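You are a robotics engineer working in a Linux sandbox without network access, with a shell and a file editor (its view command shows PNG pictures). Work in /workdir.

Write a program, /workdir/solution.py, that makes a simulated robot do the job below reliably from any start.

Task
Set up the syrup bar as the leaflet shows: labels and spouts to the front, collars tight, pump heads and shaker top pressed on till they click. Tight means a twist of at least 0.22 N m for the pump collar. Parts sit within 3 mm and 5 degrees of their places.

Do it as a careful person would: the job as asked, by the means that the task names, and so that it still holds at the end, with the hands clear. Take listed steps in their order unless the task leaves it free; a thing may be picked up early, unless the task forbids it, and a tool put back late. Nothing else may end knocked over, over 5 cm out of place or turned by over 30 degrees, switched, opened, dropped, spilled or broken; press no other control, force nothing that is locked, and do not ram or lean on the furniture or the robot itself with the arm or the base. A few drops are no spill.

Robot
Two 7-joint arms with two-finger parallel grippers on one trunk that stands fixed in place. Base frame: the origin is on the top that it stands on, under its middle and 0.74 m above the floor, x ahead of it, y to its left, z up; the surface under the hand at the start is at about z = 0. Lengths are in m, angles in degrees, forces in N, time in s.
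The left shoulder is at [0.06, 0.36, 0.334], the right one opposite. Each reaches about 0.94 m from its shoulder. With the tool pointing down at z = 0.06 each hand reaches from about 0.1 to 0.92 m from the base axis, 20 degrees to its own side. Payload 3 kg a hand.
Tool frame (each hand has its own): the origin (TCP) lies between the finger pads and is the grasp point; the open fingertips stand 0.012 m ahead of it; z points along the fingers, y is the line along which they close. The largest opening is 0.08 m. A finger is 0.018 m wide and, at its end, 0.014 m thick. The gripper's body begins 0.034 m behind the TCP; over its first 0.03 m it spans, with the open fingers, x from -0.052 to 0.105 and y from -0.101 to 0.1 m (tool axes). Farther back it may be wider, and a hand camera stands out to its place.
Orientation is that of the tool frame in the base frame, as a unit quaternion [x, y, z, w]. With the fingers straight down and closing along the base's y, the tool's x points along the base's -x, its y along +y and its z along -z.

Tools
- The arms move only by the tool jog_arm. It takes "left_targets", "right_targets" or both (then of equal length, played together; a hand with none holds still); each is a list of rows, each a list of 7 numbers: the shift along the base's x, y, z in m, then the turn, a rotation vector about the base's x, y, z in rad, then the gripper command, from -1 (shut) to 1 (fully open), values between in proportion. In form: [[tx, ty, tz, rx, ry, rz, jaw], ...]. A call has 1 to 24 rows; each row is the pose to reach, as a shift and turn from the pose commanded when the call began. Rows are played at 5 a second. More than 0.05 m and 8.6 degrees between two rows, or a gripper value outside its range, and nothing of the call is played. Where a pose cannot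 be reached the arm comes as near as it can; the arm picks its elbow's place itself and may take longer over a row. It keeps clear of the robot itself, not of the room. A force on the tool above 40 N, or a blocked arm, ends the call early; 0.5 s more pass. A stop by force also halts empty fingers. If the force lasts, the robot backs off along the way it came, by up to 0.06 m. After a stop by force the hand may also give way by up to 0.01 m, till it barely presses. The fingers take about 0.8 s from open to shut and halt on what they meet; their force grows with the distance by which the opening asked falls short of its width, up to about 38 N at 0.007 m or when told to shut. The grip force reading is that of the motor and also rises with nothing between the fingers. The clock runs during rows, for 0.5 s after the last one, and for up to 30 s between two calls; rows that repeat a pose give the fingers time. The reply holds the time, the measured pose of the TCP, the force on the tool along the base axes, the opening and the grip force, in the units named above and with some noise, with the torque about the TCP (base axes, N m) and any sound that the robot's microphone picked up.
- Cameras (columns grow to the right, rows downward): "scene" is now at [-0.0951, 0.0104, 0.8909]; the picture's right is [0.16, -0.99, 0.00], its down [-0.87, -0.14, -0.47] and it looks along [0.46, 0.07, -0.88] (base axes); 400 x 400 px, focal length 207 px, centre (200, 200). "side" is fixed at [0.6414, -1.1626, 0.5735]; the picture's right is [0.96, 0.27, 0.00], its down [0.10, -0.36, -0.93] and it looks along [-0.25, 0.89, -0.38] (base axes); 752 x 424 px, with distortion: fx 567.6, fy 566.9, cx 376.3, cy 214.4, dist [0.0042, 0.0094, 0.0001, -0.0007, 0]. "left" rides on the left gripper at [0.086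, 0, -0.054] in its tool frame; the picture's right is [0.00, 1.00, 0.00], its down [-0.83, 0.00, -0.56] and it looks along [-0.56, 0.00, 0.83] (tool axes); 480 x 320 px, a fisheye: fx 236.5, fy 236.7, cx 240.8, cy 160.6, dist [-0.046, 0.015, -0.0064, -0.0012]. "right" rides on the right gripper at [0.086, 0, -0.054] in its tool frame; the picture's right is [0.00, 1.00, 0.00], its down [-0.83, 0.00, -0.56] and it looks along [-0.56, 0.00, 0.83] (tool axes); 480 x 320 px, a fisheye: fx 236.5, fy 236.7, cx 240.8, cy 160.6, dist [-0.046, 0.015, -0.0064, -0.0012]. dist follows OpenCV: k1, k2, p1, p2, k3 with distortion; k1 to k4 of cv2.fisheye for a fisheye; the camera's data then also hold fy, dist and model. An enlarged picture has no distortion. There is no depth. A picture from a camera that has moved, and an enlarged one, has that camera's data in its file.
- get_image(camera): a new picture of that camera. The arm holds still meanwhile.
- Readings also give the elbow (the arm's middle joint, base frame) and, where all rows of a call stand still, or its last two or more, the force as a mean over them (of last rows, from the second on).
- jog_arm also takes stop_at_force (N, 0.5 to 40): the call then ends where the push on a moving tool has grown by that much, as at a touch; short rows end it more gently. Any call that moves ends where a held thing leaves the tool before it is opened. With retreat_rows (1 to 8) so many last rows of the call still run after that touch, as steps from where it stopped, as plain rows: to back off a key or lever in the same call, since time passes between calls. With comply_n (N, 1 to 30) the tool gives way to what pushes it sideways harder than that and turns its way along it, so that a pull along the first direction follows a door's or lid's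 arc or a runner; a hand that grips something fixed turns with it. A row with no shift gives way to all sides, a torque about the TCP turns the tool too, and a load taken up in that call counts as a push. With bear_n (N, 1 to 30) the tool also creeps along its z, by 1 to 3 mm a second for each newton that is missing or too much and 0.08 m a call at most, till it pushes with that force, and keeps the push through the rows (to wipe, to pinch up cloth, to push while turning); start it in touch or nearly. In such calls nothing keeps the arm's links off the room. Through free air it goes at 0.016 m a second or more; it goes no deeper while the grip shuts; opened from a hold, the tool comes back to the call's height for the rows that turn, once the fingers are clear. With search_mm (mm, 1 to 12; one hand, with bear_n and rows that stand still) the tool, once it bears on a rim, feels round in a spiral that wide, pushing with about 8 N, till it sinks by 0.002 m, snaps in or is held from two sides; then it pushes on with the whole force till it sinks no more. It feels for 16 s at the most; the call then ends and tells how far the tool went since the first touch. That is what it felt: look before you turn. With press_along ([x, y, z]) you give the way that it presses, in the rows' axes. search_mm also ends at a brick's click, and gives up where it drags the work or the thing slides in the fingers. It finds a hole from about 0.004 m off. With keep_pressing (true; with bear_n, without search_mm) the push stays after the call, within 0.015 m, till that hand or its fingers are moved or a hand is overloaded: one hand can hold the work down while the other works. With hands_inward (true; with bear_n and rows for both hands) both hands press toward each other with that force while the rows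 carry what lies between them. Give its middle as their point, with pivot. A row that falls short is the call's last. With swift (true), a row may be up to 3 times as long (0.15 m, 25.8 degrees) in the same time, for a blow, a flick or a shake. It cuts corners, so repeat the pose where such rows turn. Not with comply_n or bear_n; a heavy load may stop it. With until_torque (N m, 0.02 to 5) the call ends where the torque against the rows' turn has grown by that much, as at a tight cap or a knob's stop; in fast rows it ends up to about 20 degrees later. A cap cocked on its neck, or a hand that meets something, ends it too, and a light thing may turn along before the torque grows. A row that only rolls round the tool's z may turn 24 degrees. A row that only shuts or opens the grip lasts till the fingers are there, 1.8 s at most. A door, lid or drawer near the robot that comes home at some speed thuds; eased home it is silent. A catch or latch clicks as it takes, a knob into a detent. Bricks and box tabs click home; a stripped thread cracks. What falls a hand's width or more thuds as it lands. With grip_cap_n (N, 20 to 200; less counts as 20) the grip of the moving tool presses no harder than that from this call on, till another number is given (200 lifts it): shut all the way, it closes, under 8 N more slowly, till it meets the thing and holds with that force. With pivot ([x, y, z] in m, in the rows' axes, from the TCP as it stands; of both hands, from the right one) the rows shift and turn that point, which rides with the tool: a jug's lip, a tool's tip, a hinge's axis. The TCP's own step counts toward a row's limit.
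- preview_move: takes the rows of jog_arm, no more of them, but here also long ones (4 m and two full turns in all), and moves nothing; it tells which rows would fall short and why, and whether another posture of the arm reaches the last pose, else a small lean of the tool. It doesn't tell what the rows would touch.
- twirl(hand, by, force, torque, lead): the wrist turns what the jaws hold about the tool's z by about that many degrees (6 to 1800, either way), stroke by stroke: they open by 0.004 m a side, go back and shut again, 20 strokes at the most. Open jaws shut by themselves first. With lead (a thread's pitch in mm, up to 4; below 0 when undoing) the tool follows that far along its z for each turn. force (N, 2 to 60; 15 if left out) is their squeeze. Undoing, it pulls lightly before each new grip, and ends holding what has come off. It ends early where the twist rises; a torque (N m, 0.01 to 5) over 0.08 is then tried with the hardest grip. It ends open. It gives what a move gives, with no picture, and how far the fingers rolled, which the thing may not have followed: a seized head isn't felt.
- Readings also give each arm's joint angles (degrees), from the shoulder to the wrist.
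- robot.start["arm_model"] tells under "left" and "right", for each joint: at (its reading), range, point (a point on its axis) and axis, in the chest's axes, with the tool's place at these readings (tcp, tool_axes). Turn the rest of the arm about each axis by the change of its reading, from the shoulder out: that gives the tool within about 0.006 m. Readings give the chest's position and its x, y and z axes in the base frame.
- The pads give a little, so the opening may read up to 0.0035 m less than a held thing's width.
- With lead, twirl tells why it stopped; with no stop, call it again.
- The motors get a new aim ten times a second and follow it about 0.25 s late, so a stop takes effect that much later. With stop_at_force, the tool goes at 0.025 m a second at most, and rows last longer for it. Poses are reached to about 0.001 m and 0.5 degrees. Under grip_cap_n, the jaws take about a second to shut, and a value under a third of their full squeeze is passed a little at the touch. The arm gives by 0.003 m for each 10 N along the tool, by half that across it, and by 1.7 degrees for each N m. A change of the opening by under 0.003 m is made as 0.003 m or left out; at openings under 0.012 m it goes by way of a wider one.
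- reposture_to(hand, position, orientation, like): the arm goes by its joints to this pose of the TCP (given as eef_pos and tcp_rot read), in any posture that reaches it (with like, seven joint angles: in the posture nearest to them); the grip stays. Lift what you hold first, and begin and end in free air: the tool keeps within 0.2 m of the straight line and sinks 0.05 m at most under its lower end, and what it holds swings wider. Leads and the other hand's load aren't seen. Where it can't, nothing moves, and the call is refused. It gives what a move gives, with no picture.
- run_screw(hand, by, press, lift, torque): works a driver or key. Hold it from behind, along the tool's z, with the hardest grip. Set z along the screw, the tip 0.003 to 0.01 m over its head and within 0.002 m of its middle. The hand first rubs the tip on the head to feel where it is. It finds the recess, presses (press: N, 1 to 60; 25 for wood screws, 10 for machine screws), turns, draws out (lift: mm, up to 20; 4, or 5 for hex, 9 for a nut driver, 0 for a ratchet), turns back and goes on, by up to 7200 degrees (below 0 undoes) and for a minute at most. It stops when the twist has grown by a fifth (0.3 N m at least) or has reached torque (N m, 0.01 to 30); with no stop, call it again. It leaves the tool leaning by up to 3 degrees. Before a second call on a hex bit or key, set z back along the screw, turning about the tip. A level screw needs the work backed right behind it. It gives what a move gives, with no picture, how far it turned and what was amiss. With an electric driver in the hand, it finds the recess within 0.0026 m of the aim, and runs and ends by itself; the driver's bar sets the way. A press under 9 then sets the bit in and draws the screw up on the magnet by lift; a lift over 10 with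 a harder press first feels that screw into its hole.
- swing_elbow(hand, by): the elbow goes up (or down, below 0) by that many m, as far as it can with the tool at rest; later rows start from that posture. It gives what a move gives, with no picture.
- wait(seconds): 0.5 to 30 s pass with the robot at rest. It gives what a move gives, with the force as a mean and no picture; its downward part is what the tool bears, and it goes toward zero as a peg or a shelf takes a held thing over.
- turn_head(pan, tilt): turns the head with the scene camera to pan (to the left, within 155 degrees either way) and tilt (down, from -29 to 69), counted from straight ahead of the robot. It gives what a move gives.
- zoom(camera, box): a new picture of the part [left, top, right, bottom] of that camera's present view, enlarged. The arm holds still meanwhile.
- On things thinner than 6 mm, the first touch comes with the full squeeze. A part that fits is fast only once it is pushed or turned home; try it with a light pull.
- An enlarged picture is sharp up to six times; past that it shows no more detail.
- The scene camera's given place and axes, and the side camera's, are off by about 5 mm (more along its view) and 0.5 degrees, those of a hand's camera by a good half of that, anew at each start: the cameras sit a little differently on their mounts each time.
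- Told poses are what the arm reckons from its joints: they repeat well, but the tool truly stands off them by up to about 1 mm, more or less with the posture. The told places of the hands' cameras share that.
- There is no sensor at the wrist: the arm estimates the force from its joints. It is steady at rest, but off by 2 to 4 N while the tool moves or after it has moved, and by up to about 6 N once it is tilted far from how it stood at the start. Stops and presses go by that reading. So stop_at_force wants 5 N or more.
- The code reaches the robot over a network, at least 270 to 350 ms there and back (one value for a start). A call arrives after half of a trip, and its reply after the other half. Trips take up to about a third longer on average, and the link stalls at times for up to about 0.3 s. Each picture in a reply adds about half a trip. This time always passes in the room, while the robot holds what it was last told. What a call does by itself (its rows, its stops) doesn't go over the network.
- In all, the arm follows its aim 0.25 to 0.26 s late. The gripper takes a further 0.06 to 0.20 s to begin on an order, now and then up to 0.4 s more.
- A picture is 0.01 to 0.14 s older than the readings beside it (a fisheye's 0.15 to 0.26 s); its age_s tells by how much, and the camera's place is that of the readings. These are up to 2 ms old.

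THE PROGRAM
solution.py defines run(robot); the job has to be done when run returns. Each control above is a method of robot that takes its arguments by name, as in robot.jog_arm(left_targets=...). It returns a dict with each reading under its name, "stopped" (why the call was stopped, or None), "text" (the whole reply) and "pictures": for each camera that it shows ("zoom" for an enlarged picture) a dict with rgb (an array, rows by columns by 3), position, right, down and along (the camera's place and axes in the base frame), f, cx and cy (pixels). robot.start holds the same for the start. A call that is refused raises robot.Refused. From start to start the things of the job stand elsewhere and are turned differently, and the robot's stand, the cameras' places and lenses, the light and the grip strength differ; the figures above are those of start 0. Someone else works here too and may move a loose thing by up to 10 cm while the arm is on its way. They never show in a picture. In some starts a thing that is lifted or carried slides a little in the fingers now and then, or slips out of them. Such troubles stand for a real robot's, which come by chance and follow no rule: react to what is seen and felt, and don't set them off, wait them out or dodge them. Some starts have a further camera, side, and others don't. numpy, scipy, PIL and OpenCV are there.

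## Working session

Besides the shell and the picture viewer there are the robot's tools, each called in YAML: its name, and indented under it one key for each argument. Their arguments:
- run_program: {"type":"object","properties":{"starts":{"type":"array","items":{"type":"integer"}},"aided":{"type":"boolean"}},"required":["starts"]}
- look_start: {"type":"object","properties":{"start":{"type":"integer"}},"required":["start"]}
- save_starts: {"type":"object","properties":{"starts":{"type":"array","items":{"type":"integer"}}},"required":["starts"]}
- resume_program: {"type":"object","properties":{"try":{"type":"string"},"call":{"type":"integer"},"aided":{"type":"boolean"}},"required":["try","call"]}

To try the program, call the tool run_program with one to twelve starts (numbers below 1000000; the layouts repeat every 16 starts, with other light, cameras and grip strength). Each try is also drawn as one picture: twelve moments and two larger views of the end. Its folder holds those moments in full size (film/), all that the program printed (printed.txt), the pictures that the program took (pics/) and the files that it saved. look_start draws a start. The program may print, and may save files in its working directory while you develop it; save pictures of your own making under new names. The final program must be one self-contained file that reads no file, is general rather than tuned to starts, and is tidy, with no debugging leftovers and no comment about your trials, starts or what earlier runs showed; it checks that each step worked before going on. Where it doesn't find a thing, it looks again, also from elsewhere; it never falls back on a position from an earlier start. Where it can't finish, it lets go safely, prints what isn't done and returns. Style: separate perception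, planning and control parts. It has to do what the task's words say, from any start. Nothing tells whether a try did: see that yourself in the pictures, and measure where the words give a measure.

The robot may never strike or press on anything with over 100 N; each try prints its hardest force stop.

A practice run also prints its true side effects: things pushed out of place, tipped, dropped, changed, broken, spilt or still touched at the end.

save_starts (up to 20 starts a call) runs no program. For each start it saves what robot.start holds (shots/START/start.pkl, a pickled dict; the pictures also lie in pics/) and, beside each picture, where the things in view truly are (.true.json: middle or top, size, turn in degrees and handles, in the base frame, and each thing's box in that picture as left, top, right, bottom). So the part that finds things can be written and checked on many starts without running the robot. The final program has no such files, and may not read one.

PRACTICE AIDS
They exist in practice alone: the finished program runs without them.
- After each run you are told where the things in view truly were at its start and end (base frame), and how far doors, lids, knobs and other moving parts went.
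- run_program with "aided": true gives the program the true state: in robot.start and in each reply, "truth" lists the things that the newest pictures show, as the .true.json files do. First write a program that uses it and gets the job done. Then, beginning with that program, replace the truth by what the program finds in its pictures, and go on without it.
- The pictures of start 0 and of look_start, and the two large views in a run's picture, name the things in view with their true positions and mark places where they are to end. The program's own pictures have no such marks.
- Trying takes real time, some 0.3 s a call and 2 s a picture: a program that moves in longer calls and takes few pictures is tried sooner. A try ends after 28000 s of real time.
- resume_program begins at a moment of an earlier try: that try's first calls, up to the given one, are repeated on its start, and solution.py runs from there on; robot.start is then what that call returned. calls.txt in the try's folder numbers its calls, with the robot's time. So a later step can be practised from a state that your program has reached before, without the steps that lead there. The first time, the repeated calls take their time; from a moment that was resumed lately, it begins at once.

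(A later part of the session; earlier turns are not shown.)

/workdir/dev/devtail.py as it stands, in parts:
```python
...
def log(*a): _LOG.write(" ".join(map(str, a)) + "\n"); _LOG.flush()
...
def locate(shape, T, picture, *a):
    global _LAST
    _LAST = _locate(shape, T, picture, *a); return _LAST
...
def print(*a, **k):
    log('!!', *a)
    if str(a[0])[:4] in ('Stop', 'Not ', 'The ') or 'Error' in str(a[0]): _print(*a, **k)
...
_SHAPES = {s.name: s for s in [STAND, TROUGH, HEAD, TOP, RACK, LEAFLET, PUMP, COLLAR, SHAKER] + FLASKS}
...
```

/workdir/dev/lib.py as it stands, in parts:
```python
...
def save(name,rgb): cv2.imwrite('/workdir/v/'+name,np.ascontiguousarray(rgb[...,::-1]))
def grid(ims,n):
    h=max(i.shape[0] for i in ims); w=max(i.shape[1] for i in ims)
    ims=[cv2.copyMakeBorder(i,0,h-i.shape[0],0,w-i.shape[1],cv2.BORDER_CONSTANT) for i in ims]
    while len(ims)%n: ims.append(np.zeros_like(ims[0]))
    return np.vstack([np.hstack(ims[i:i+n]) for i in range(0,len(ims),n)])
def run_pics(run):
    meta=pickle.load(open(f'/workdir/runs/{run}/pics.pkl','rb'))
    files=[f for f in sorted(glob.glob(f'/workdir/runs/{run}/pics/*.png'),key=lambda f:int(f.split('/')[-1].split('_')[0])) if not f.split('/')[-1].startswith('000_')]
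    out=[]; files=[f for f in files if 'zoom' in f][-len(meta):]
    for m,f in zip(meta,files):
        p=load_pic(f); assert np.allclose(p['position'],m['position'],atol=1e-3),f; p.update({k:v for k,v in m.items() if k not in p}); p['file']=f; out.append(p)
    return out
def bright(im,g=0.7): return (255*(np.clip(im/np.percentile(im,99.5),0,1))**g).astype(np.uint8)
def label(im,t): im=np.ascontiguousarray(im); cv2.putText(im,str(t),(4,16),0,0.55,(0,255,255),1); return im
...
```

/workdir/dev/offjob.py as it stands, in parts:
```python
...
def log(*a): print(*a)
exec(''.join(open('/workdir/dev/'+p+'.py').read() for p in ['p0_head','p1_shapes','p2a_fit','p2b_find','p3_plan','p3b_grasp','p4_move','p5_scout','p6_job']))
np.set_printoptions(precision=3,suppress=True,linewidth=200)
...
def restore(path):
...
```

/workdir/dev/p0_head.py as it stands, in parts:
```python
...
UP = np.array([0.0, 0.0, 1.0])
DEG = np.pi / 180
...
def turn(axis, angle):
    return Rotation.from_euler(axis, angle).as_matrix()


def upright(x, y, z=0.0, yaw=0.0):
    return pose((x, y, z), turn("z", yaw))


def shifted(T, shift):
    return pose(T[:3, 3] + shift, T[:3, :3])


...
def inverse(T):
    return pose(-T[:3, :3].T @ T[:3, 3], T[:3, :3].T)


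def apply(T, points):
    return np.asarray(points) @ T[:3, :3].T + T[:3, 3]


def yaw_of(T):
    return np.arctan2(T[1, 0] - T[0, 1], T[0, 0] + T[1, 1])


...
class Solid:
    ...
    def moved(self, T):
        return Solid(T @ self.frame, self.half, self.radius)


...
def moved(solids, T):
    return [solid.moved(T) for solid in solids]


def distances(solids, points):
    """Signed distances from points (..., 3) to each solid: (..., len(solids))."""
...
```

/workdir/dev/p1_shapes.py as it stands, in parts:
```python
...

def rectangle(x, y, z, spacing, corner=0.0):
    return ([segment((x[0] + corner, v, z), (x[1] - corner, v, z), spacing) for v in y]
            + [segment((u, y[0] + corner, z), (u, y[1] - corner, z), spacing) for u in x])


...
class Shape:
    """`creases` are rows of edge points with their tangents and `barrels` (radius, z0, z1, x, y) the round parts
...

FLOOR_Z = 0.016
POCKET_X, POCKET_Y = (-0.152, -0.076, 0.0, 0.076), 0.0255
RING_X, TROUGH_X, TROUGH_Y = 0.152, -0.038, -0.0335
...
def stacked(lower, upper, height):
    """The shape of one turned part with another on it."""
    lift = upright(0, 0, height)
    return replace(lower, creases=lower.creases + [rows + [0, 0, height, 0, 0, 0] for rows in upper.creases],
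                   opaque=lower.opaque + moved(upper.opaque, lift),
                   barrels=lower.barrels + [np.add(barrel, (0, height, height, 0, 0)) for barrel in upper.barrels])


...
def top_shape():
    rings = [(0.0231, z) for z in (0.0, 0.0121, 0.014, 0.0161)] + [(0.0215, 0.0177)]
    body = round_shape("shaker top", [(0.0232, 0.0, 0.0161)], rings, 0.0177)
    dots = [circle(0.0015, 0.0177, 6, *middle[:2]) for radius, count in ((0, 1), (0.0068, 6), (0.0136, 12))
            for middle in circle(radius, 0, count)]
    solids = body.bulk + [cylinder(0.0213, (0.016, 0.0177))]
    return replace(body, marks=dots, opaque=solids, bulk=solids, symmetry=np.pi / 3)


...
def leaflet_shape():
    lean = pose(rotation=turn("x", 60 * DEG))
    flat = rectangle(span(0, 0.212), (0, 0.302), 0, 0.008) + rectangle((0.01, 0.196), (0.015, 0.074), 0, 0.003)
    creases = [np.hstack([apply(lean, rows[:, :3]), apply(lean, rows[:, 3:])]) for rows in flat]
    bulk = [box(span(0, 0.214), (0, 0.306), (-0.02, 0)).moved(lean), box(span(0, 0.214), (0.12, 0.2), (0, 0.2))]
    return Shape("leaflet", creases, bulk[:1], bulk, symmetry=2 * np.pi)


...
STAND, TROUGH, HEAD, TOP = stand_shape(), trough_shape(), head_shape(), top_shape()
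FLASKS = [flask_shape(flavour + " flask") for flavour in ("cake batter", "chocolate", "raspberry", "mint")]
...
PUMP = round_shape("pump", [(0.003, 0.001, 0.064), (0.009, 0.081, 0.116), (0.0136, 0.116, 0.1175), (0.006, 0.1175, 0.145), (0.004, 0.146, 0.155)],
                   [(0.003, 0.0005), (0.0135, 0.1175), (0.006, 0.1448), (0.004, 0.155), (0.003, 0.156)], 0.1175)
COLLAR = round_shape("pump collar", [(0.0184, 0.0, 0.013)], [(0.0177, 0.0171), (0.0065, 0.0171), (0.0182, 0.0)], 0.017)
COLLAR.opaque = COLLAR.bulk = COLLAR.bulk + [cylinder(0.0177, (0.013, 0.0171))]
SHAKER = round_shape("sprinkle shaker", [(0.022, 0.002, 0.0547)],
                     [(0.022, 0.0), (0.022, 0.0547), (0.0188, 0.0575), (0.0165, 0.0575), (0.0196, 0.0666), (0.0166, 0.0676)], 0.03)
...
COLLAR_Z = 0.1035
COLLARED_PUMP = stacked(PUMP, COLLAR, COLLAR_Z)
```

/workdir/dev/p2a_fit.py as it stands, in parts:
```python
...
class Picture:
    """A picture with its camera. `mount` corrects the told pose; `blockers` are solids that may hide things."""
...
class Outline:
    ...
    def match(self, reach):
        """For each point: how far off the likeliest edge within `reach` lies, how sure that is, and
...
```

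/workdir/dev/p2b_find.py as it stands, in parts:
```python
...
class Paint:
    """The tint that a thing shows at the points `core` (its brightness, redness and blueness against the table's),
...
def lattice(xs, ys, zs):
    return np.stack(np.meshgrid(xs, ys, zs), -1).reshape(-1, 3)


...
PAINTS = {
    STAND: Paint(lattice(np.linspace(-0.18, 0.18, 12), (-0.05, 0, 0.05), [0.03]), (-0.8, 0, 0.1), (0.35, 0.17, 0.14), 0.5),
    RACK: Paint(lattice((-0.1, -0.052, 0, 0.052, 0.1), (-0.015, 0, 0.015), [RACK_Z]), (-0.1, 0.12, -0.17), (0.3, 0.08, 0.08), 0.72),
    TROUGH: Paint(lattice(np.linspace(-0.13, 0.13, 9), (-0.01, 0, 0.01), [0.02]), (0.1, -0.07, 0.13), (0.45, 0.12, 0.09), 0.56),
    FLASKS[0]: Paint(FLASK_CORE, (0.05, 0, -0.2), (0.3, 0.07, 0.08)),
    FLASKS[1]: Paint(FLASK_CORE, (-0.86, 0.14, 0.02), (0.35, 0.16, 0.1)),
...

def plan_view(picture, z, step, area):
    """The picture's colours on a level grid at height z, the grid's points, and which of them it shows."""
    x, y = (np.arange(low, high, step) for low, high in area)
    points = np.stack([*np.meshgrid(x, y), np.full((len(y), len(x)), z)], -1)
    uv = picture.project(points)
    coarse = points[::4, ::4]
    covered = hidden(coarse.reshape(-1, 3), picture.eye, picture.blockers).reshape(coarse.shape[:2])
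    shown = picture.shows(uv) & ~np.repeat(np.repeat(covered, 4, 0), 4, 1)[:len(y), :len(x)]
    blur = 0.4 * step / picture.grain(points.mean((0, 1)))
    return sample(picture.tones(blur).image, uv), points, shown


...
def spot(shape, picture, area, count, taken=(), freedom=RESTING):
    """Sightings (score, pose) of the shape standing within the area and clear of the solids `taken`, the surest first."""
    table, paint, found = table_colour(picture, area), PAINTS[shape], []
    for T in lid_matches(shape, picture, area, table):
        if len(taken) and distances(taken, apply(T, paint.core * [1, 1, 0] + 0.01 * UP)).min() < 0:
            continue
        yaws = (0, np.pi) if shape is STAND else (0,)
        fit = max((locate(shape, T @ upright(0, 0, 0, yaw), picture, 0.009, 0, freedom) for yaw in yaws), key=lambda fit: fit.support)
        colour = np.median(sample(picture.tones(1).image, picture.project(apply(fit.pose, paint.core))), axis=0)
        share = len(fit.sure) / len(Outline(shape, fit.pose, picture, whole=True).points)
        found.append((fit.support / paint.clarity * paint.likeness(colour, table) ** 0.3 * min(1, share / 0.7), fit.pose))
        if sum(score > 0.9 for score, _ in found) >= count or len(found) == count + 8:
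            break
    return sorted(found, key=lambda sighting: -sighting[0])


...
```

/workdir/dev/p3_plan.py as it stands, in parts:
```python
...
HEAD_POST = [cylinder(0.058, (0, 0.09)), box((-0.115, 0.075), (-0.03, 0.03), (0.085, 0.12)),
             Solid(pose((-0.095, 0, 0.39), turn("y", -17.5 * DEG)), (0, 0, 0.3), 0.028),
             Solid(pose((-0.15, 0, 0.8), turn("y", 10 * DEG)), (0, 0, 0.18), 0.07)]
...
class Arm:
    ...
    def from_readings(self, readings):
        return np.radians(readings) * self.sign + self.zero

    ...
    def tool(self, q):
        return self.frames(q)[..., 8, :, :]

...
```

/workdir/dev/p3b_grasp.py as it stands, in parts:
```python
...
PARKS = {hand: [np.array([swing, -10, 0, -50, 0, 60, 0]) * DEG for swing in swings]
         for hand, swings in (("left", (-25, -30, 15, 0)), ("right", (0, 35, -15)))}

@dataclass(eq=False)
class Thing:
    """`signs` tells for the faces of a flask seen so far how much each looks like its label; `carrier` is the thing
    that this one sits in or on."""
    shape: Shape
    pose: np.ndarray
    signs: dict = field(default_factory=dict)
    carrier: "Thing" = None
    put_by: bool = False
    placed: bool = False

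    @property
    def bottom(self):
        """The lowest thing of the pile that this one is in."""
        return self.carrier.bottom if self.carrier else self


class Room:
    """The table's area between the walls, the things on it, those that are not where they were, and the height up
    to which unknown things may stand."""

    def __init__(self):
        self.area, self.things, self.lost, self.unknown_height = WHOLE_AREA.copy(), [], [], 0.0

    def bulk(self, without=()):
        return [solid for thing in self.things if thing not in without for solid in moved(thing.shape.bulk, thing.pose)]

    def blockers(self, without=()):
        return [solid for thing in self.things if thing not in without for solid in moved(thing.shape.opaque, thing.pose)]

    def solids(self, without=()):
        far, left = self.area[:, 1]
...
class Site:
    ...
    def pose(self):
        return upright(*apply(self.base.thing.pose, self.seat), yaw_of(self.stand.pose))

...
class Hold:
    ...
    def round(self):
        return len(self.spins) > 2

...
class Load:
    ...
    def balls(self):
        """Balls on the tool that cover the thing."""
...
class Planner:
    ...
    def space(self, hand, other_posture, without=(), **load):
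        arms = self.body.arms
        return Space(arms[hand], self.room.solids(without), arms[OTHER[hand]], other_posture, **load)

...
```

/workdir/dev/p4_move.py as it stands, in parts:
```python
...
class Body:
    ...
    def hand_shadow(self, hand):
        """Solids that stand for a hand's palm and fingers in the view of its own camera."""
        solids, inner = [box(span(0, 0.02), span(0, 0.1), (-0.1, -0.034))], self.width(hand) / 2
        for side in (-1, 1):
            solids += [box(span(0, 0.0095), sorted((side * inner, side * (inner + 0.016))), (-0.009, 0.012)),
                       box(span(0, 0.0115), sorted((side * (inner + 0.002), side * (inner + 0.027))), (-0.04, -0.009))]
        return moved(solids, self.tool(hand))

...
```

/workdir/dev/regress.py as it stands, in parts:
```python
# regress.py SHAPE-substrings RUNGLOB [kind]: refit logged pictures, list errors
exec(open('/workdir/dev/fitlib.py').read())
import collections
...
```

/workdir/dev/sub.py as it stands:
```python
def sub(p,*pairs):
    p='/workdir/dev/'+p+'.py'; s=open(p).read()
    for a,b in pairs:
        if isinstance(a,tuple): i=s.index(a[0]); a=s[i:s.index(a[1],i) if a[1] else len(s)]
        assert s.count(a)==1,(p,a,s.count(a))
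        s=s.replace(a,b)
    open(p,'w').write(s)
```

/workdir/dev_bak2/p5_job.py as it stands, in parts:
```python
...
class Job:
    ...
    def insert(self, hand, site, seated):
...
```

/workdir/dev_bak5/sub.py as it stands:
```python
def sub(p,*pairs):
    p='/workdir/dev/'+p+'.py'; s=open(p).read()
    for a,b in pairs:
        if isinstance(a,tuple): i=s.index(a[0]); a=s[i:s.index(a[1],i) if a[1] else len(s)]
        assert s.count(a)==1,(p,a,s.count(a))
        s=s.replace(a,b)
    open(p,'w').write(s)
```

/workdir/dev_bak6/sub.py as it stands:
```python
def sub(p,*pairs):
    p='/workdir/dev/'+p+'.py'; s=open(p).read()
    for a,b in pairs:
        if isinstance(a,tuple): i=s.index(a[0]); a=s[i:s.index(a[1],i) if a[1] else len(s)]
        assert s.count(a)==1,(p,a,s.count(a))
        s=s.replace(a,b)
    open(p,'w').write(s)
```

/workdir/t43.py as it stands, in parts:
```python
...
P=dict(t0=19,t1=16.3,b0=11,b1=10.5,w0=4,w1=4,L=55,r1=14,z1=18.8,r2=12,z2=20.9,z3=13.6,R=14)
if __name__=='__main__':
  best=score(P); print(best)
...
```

```bash
cd /workdir && cat > /tmp/m.py <<'E'
import sys; sys.path.insert(0,'/workdir/dev')
from lib import *
import cv2
ims=[]; cache={}
for a in sys.argv[2:]:
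    r,n=a.split(':')
    if r not in cache: cache[r]={p['n']:p for p in run_pics('030_start'+r)}
    ims.append(label(cv2.resize(bright(cache[r][int(n)]['rgb']),(400,400),interpolation=cv2.INTER_AREA),a))
save(sys.argv[1],grid(ims,4))
E
python3 /tmp/m.py a.png 112:102 112:107 114:75 114:78 117:63 120:72 121:55 127:89 112:136 117:98 112:193 112:197; python3 /tmp/m.py b.png 112:170 114:131 114:134 127:195 112:228 112:230 112:250 112:252 127:272 120:245 120:248 127:296; grep -A3 'sprinkle shaker 0' runs/030_start114/log.txt | head -1; grep -B6 'passed it' runs/030_start114/log.txt | cut -c1-220 | head -8
```

```text
== sprinkle shaker 0 -80 0.05
#232 reposture_to  l  t 452.3 p [0.3592, 0.5536, 0.1921] F [0.8, 1.4, -0.5] T [-0.1, 0.11, -0.19] w 0.0431 37.5 q [-26.9, -14.5, -5.5, 156.1, -4.5, 48.1, -8.6] dq 1 
   #233 TRUTH new place sprinkle shaker [0.447, 0.306, 0.299] -113.0 47
#233 reposture_to  l  t 454.7 p [0.455, 0.305, 0.3053] F [-0.6, 1.0, -0.4] T [0.03, -0.21, -0.02] w 0.0431 37.0 q [-6.5, 6.6, 13.8, 114.7, 1.0, 105.6, 3.3] dq 1 
   #234 TRUTH new place sprinkle shaker [0.095, -0.106, 0.135] -133.0 78
#234 reposture_to  l  t 457.0 p [0.1033, -0.1121, 0.1362] F [0.4, 2.5, 0.6] T [0.0, -0.11, 0.04] w 0.0431 36.5 q [41.6, 51.4, 33.2, 95.6, 18.0, 104.0, 36.3] dq 1 
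   #235 TRUTH new place sprinkle shaker [0.163, -0.091, 0.063] -125.0 80
#235 reposture_to  l  t 458.5 p [0.1712, -0.0961, 0.0638] F [0.4, 1.9, 0.6] T [0.02, -0.14, -0.01] w 0.0431 36.8 q [41.3, 59.5, 24.0, 89.2, 18.9, 104.8, 30.3] dq 2 stopped (left hand): the force on the tool passed its li
!! failed the arm stopped on its way: stopped (left hand): the force on the tool passed its limit at 40 N (the readings are from after the stop); the commanded pose is now the measured one
```

View /workdir/v/a.png

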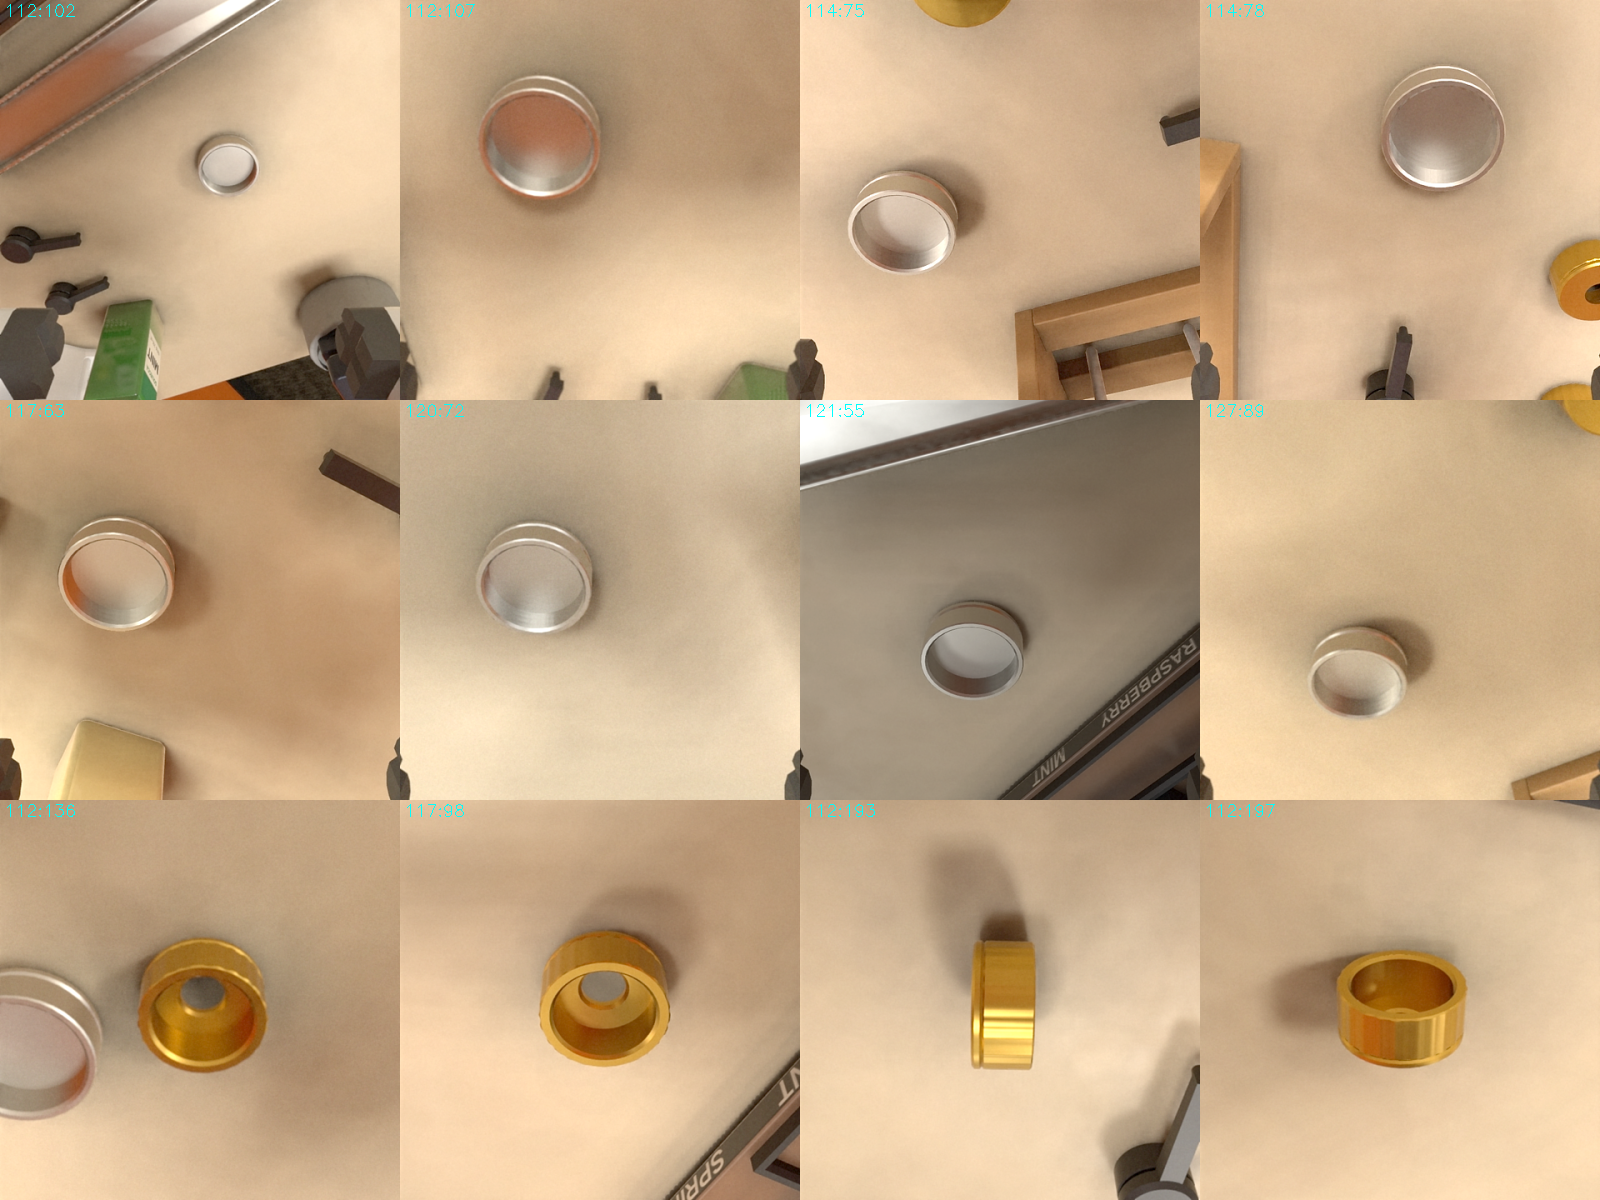

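View /workdir/v/b.png

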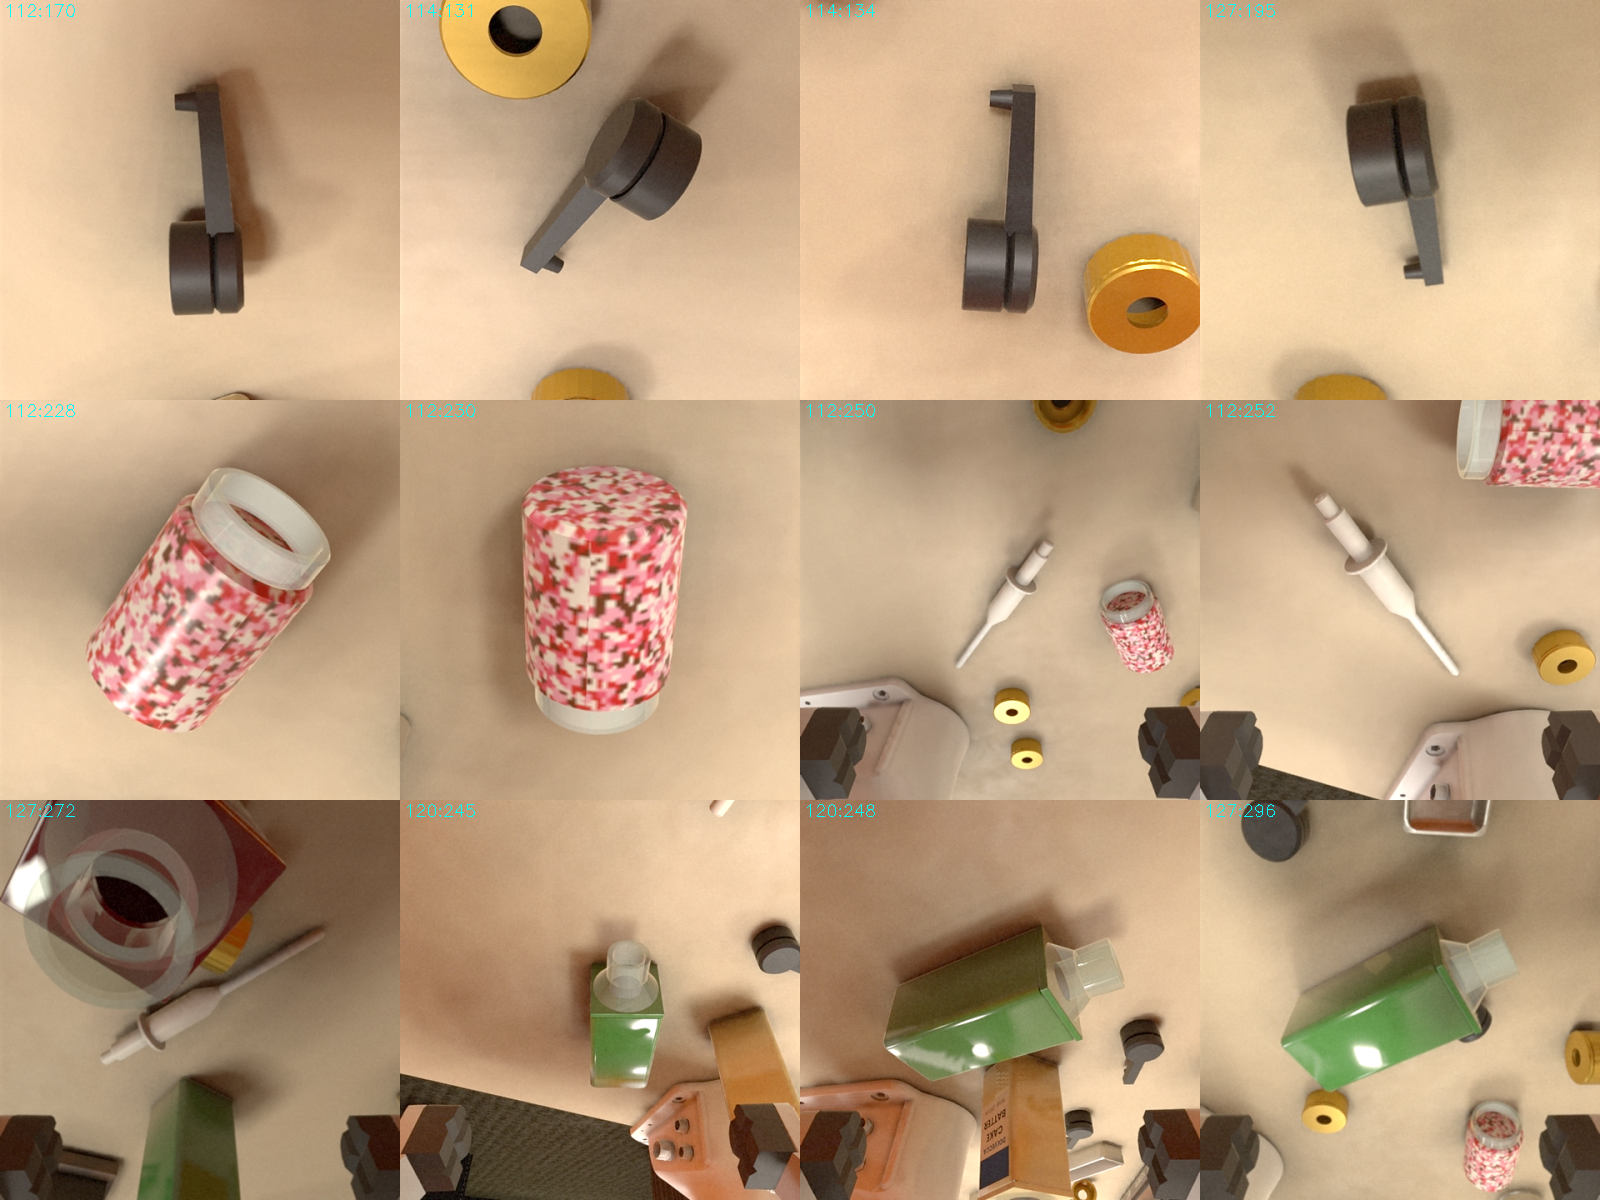

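```bash
cd /workdir
cat dev/fitlib.py | head -30; grep -n "def run_pics" -A22 dev/lib.py; cat > /tmp/t.py <<'E'
exec(open('/workdir/dev/offjob.py').read())
import glob
job=restore(min(glob.glob(f'/workdir/runs/030_start114/cp_*.pkl'),key=lambda p:int(p.split('_')[-1][:-4])))
a=job.body.arms['left']; q=a.from_readings(np.array([41.3, 59.5, 24.0, 89.2, 18.9, 104.8, 30.3]))
sp=job.planner.space('left',PARKS['right'][0],opening=.044); c=a.balls(q,sp.table)
print(a.tool(q)); o=np.argsort(c[:,2]-sp.radii)[:6]; print([(int(i),int(sp.table[i,0]),c[i].round(3).tolist(),round(c[i,2]-sp.radii[i],3)) for i in o])
d=distances(HEAD_POST,c).min(1)-sp.radii; print(d.min(),d.argmin())
d=distances(job.room.bulk(),c).min(1)-sp.radii; print(d.min(),d.argmin(),c[d.argmin()])
E
OMP_NUM_THREADS=1 python3 /tmp/t.py
```

```text
exec(open('/workdir/dev/offjob.py').read())
sys.path.insert(0,'/workdir/dev'); from lib import *
_src=open('/workdir/dev/off.py').read(); exec(_src[_src.index('def overlay'):])
CEN = {'stand': (0, 0, .022), 'drip trough': (0, 0, .01), 'pump': (0, 0, .078), 'pump collar': (0, 0, .0085), 'pump head': (0, -.0205, .0105), 'sprinkle shaker': (0, 0, .034), 'shaker top': (0, 0, .008)}
def fits(run, pick=lambda f: True):
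    F=[f for f in pickle.load(open(f'/workdir/runs/{run}/fits.pkl','rb')) if pick(f)]
    meta=pickle.load(open(f'/workdir/runs/{run}/pics.pkl','rb'))
    files=[f for f in sorted(glob.glob(f'/workdir/runs/{run}/pics/*zoom.png'),key=lambda f:int(f.split('/')[-1].split('_')[0])) if not f.split('/')[-1].startswith('000_')][-len(meta):]
    byn={m['n']:f for m,f in zip(meta,files)}
    for f in F:
        p=Picture(load_pic(byn[f['n']]),f['camera'],blockers=[Solid(*b) for b in f['blockers']]); p.pose=f['eye']; f['pic']=p; f['S']=_SHAPES[f['shape']]; f['run']=run
    return F
def err(f,T):
    t=f['truth']
    return (apply(T,CEN.get(f['shape'],(0,0,.0675)))-t['centre'])*1000 if t else np.full(3,np.nan)
30:def run_pics(run):
31-    meta=pickle.load(open(f'/workdir/runs/{run}/pics.pkl','rb'))
32-    files=[f for f in sorted(glob.glob(f'/workdir/runs/{run}/pics/*.png'),key=lambda f:int(f.split('/')[-1].split('_')[0])) if not f.split('/')[-1].startswith('000_')]
33-    out=[]; files=[f for f in files if 'zoom' in f][-len(meta):]
34-    for m,f in zip(meta,files):
35-        p=load_pic(f); assert np.allclose(p['position'],m['position'],atol=1e-3),f; p.update({k:v for k,v in m.items() if k not in p}); p['file']=f; out.append(p)
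36-    return out
37-def bright(im,g=0.7): return (255*(np.clip(im/np.percentile(im,99.5),0,1))**g).astype(np.uint8)
38-def label(im,t): im=np.ascontiguousarray(im); cv2.putText(im,str(t),(4,16),0,0.55,(0,255,255),1); return im
39-def stitched(run):
40-    P=run_pics(run); t=P[2:10]; d=dict(t[0]); d['rgb']=np.vstack([np.hstack([p['rgb'] for p in t[4*j:4*j+4]]) for j in (0,1)]); return d,P
[[-0.141  0.506 -0.851  0.171]
 [ 0.085  0.863  0.498 -0.096]
 [ 0.986 -0.002 -0.165  0.064]
 [ 0.     0.     0.     1.   ]]
[(1, 0, [-0.02, 0.36, 0.041], np.float64(-0.039)), (0, 0, [0.06, 0.36, 0.051], np.float64(-0.034)), (45, 8, [0.234, -0.11, 0.037], np.float64(0.02)), (43, 8, [0.223, -0.127, 0.037], np.float64(0.02)), (41, 8, [0.213, -0.144, 0.037], np.float64(0.02)), (46, 8, [0.254, -0.122, 0.041], np.float64(0.024))]
0.10685387045145035 50
0.006565880954265593 41 [ 0.213 -0.144  0.037]
```

```bash
cd /workdir && python3 - <<'E'
exec(open('/workdir/dev/sub.py').read())
sub('p1_shapes',
('''def rectangle(x, y, z, spacing''','''def placed(rows, T):
    """Rows of edge points and tangents, moved by T."""
    return np.hstack([apply(T, rows[:, :3]), rows[:, 3:] @ T[:3, :3].T])


def rectangle(x, y, z, spacing'''),
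('''    @property
    def points(self):''','''    @property
    def kind(self):
        return self

    @property
    def points(self):'''),
('''FLOOR_Z = 0.016
''','''@dataclass(eq=False)
class Fallen(Shape):
    """A part as it may lie after a fall. About a quarter turn round its y makes it the shape `righted`, whose
    frame has the pose `rest` in this one's."""
    righted: Shape = None
    rest: np.ndarray = None

    @property
    def kind(self):
        return self.righted.kind

    def edges(self, eye):
        return [placed(rows, self.rest) for rows in self.righted.edges(apply(inverse(self.rest), eye))]


def toppled(shape, middle, lean=90, roll=0):
    """The shape fallen toward -x, with what was the height `middle` of its axis above the origin."""
    T = pose(rotation=turn("y", -lean * DEG) @ turn("z", roll * DEG))
    rest = shifted(T, -middle * T[:3, 2] * [1, 1, 0] - apply(T, shape.points)[:, 2].min() * UP)
    return Fallen(shape.name, [placed(rows, rest) for rows in shape.creases], moved(shape.opaque, rest), moved(shape.bulk, rest),
                  lid=apply(rest, middle * UP)[2], symmetry=2 * np.pi, righted=shape, rest=rest)


def overturned(lying):
    """A round part on its head, from its shape on its side."""
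    shape = toppled(lying, lying.lid)
    return replace(shape, lid=shape.points[:, 2].max(), symmetry=0.0)


FLOOR_Z = 0.016
'''),
('''    rings = [(0.0231, z) for z in (0.0, 0.0121, 0.014, 0.0161)] + [(0.0215, 0.0177)]''','''    rings = [(0.0231, z) for z in (0.0, 0.0121, 0.014, 0.0161)] + [(0.0215, 0.0177), (0.0207, 0.0)]'''),
('''    creases = [np.hstack([apply(lean, rows[:, :3]), apply(lean, rows[:, 3:])]) for rows in flat]
''',''),
('''Shape("leaflet", creases, bulk[:1]''','''Shape("leaflet", [placed(rows, lean) for rows in flat], bulk[:1]'''),
('''(0.0065, 0.0171), (0.0182, 0.0)]''','''(0.0065, 0.0171), (0.0182, 0.0), (0.0147, 0.0)]'''),
('''COLLARED_PUMP = stacked(PUMP, COLLAR, COLLAR_Z)
''','''COLLARED_PUMP = stacked(PUMP, COLLAR, COLLAR_Z)

FALLEN = {PUMP: [toppled(PUMP, 0.1, 84.8)], SHAKER: [toppled(SHAKER, 0.03)], COLLAR: [toppled(COLLAR, 0.0085)], TOP: [toppled(TOP, 0.009)],
          HEAD: [toppled(HEAD, 0.01, roll=roll) for roll in (-10.5, 190.5)], **{flask: [toppled(flask, 0.055)] for flask in FLASKS}}
for cap in (COLLAR, TOP):
    FALLEN[cap].append(overturned(FALLEN[cap][0]))
'''))
sub('p2b_find',
('''

def plan_view(''','''PUMP_PAINT = Paint(lattice([0], [0], (0.08, 0.09, 0.1, 0.11, 0.125, 0.14)), (0.2, -0.08, 0.12), (0.3, 0.08, 0.1))


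def fallen_paint(shape):
    """A fallen part shows its tint about its axis."""
    paint = PAINTS.get(shape.kind, PUMP_PAINT)
    if not shape.symmetry:
        return replace(paint, core=paint.core * [1, 1, 0] + shape.lid * UP)
    heights = paint.core[:, 2] if shape.kind in [PUMP, *FLASKS] else apply(inverse(shape.rest), shape.lid * UP)[2]
    return replace(paint, core=apply(shape.rest, paint.core * [0.5, 0.5, 0] + np.outer(heights, UP)))


PAINTS.update({shape: fallen_paint(shape) for shapes in FALLEN.values() for shape in shapes})


def plan_view('''),
('''        fit = max((locate(shape, T @ upright(0, 0, 0, yaw), picture, 0.009, 0, freedom) for yaw in yaws), key=lambda fit: fit.support)
''','''        slack = (0.009 + shape.radius / 6, np.pi) if isinstance(shape, Fallen) else (0.009, 0)
        fit = max((locate(shape, T @ upright(0, 0, 0, yaw), picture, *slack, freedom) for yaw in yaws), key=lambda fit: fit.support)
'''))
E
cat > dev/t30.py <<'E'
# recognition of fallen parts in the pictures of the drop experiment
exec(open('/workdir/dev/fitlib.py').read())
import re
def cases(runs):
    for run in runs:
        job=restore(min(glob.glob(f'/workdir/runs/{run}/cp_*.pkl'),key=lambda p:int(p.split('_')[-1][:-4])))
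        P={p['n']:p for p in run_pics(run)}; cur=None; out=[]
        for l in open(f'/workdir/runs/{run}/log.txt'):
            m=re.match(r'(WIDE|CLOSE) (\d+) (.*?) \[(.*)\]',l)
            if m:
                if m[1]=='WIDE': cur=dict(run=run,shape=_SHAPES[m[3]],pics=[],tilt=None,centre=None,point=np.array(m[4].split(),float)); out.append(cur)
                d=P[int(m[2])]; job.body.readings={**job.body.readings,**{k:d[k] for k in d if k[:4] in('left','righ') and k!='right'}}
                p=Picture(d,d['camera'],job.scout.cameras.mounts[d['camera']],job.body.hand_shadow(d['camera'])); p.n=int(m[2]); cur['pics'].append(p)
            if l.startswith('STATE'):
                t=eval(l[6:]); cur['tilt'],cur['centre']=t['tilt'],np.array(t['centre'])
        yield from out
def tag(s): return 'up' if s is s.kind else ('flip' if not s.symmetry else 'side%d'%FALLEN[s.kind].index(s))
if __name__=='__main__':
  for c in cases(['030_start'+r for r in sys.argv[2:]]):
    S=c['shape']
    if sys.argv[1]!='all' and sys.argv[1] not in S.name: continue
    p=c['pics'][0]; pt=c['point'] if c['centre'] is None else c['centre']; area=np.column_stack([pt[:2]-.06,pt[:2]+.06]); t0=time.time()
    R=sorted(((sc,tag(s),T,s) for s in [S]*(S in PAINTS)+FALLEN[S] for sc,T in spot(s,p,area,1)[:1]),key=lambda r:-r[0])
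    print(c['run'][9:],p.n,S.name[-6:],c['tilt'],' '.join(f'{t}:{sc:.2f}'+(f'({np.linalg.norm(T[:2,3]-pt[:2])*1000:.0f})' if k==0 else '') for k,(sc,t,T,s) in enumerate(R)),f'{time.time()-t0:.1f}s',end=' | ')
    if R:
      for q in c['pics'][1:]:
        t0=time.time(); Q=sorted(((locate(s,R[0][2],q,.022,np.pi),s) for s in [S]*(S in PAINTS)+FALLEN[S]),key=lambda r:-r[0].support)
        print(q.n,' '.join(f'{tag(s)}:{f.support:.2f}' for f,s in Q),f'{np.degrees(yaw_of(Q[0][0].pose)):.0f}',end=' | ')
    print(flush=True)
E
export OMP_NUM_THREADS=1 OPENBLAS_NUM_THREADS=1; (python3 dev/t30.py all 112 114 117 > /tmp/o1 2>&1 & python3 dev/t30.py all 120 121 127 > /tmp/o2 2>&1; wait); cat /tmp/o1 /tmp/o2 | sort -k3,3
```

```text
120 245  flask 90 side0:0.74(9) up:0.18 8.1s | 248 side0:0.65 up:0.28 -151 | 251 side0:0.75 up:0.40 -152 | 
127 293  flask 90  0.0s | 
112 134 collar 180  0.1s | 
112 190 collar 90 side0:0.53(0) up:0.30 flip:0.27 1.2s | 193 side0:0.82 up:0.26 flip:0.24 149 | 197 side0:0.49 flip:0.27 up:0.24 -30 | 
114 104 collar 180 side0:0.62(71) flip:0.50 up:0.45 2.2s | 106 up:0.47 side0:0.42 flip:0.31 100 | 111 flip:0.10 up:0.08 side0:0.00 100 | 
114 157 collar 180 side0:0.44(7) flip:0.40 up:0.28 1.2s | 159 flip:0.52 side0:0.39 up:0.35 109 | 161 flip:0.59 up:0.43 side0:0.35 109 | 
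114 214 collar 180 flip:0.64(44) side0:0.59 up:0.59 2.4s | 216 flip:0.58 up:0.37 side0:0.37 -0 | 219 flip:0.46 up:0.41 side0:0.34 -0 | 
117 157 collar 90 side0:0.39(8) flip:0.33 up:0.28 1.2s | 160 side0:0.66 up:0.29 flip:0.29 61 | 163 side0:0.74 flip:0.26 up:0.22 -119 | 
117 96 collar 180 side0:0.45(9) flip:0.35 up:0.33 1.4s | 98 flip:0.56 side0:0.44 up:0.39 64 | 100 flip:0.52 up:0.40 side0:0.33 64 | 
120 105 collar 180 flip:0.44(1) up:0.39 side0:0.29 1.2s | 107 flip:0.54 up:0.48 side0:0.31 0 | 109 flip:0.59 side0:0.45 up:0.42 -0 | 
120 149 collar 90 side0:0.31(8) flip:0.26 up:0.25 2.0s | 151 side0:0.80 flip:0.23 up:0.21 90 | 153 side0:0.48 flip:0.26 up:0.26 91 | 
120 172 collar 90 side0:0.48(10) up:0.42 flip:0.30 1.0s | 176 side0:0.73 up:0.24 flip:0.22 -100 | 181 side0:0.47 flip:0.28 up:0.25 78 | 
121 124 collar 90 flip:0.40(4) side0:0.30 up:0.30 1.3s | 126 side0:0.81 flip:0.22 up:0.22 118 | 128 side0:0.81 up:0.27 flip:0.27 119 | 
121 75 collar 180 side0:0.40(1) up:0.32 flip:0.31 1.2s | 77 flip:0.56 up:0.35 side0:0.33 84 | 79 flip:0.49 side0:0.39 up:0.37 85 | 
127 117 collar 180 flip:0.66(1) up:0.53 side0:0.31 1.2s | 119 flip:0.60 up:0.42 side0:0.41 0 | 121 flip:0.55 up:0.47 side0:0.34 0 | 
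127 167 collar 90 side0:0.63(1) up:0.31 flip:0.31 1.5s | 169 side0:0.50 flip:0.26 up:0.24 -0 | 172 side0:0.43 up:0.29 flip:0.29 -177 | 
127 212 collar None  0.2s | 
112 102 er top None flip:1.02(46) up:0.75 side0:0.64 8.4s | 107 flip:0.48 up:0.31 side0:0.29 0 | 110 flip:0.42 side0:0.33 up:0.25 0 | 
114 73 er top None flip:1.00(45) side0:0.75 up:0.72 8.3s | 75 flip:0.37 side0:0.29 up:0.22 0 | 78 flip:0.37 side0:0.28 up:0.28 0 | 
117 61 er top None flip:0.61(43) up:0.53 side0:0.51 8.2s | 63 flip:0.45 up:0.32 side0:0.29 -0 | 66 flip:0.56 up:0.34 side0:0.30 -0 | 
120 69 er top None flip:1.03(33) side0:0.76 up:0.67 6.6s | 72 flip:0.49 up:0.31 side0:0.29 -0 | 75 flip:0.48 up:0.37 side0:0.29 0 | 
121 53 er top None flip:1.10(25) side0:0.79 up:0.61 8.3s | 55 flip:0.42 side0:0.32 up:0.27 -0 | 57 flip:0.38 up:0.33 side0:0.27 0 | 
127 86 er top None flip:0.97(40) up:0.81 side0:0.80 8.1s | 89 flip:0.38 side0:0.29 up:0.25 -0 | 91 flip:0.46 up:0.41 side0:0.24 0 | 
112 168 p head 90 side0:0.90(21) up:0.29 side1:0.24 7.8s | 170 side0:0.62 side1:0.37 up:0.35 -116 | 172 side0:0.69 side1:0.50 up:0.30 -116 | 
114 129 p head 90 side0:0.91(20) side1:0.55 up:0.27 8.6s | 131 side0:0.63 side1:0.46 up:0.28 -4 | 134 side0:0.58 side1:0.35 up:0.27 -4 | 
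114 191 p head 90 side1:1.08(20) side0:0.68 up:0.55 5.4s | 194 side1:0.59 side0:0.31 up:0.25 72 | 197 side1:0.63 side0:0.50 up:0.32 72 | 
117 129 p head None  0.0s | 
117 187 p head 90 side1:0.64(20) side0:0.49 up:0.45 10.3s | 191 side1:0.73 side0:0.55 up:0.32 66 | 195 side1:0.66 side0:0.49 up:0.33 66 | 
117 214 p head None side1:0.43(94) side0:0.15 2.1s | 217 side0:0.82 side1:0.70 up:0.35 55 | 222 side0:0.69 side1:0.57 up:0.54 51 | 
120 125 p head 90 side0:1.11(21) up:0.97 side1:0.71 8.6s | 127 side0:0.70 side1:0.37 up:0.34 76 | 129 side0:0.64 side1:0.51 up:0.32 75 | 
121 146 p head None side0:0.95(22) side1:0.67 up:0.31 7.6s | 149 side0:0.76 side1:0.43 up:0.29 179 | 152 side0:0.68 side1:0.48 up:0.27 179 | 
121 96 p head 90 side1:0.62(19) side0:0.40 up:0.35 7.2s | 98 side1:0.71 side0:0.57 up:0.33 -154 | 102 side1:0.72 side0:0.35 up:0.30 -154 | 
127 146 p head 0 up:0.61(21) side1:0.47 side0:0.45 14.4s | 148 up:0.76 side1:0.27 side0:0.26 134 | 150 up:0.69 side0:0.31 side1:0.31 134 | 
127 193 p head 90 side1:0.83(21) side0:0.53 up:0.47 10.3s | 195 side1:0.62 side0:0.48 up:0.30 159 | 197 side1:0.70 side0:0.52 up:0.27 159 | 
112 250 pump 85 side0:1.11(22) 10.5s | 252 side0:0.81 -119 | 256 side0:0.83 -119 | 
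114 259 pump 85 side0:0.88(23) 12.8s | 261 side0:0.79 29 | 266 side0:0.36 30 | 
120 219 pump 85 side0:1.16(23) 11.4s | 221 side0:0.79 -1 | 223 side0:0.73 -1 | 
127 269 pump 85 side0:0.74(18) 13.0s | 272 side0:0.61 62 | 275 side0:0.74 62 | 
112 226 shaker 89 side0:0.94(4) up:0.51 2.5s | 228 side0:0.44 up:0.27 -62 | 230 side0:0.51 up:0.25 -62 | 
120 199 shaker 89 side0:0.66(13) up:0.46 2.6s | 201 side0:0.45 up:0.26 117 | 203 side0:0.42 up:0.21 118 | 
127 243 shaker 90 side0:0.83(4) up:0.62 2.5s | 245 side0:0.36 up:0.25 -88 | 247 side0:0.37 up:0.22 -88 | 
```

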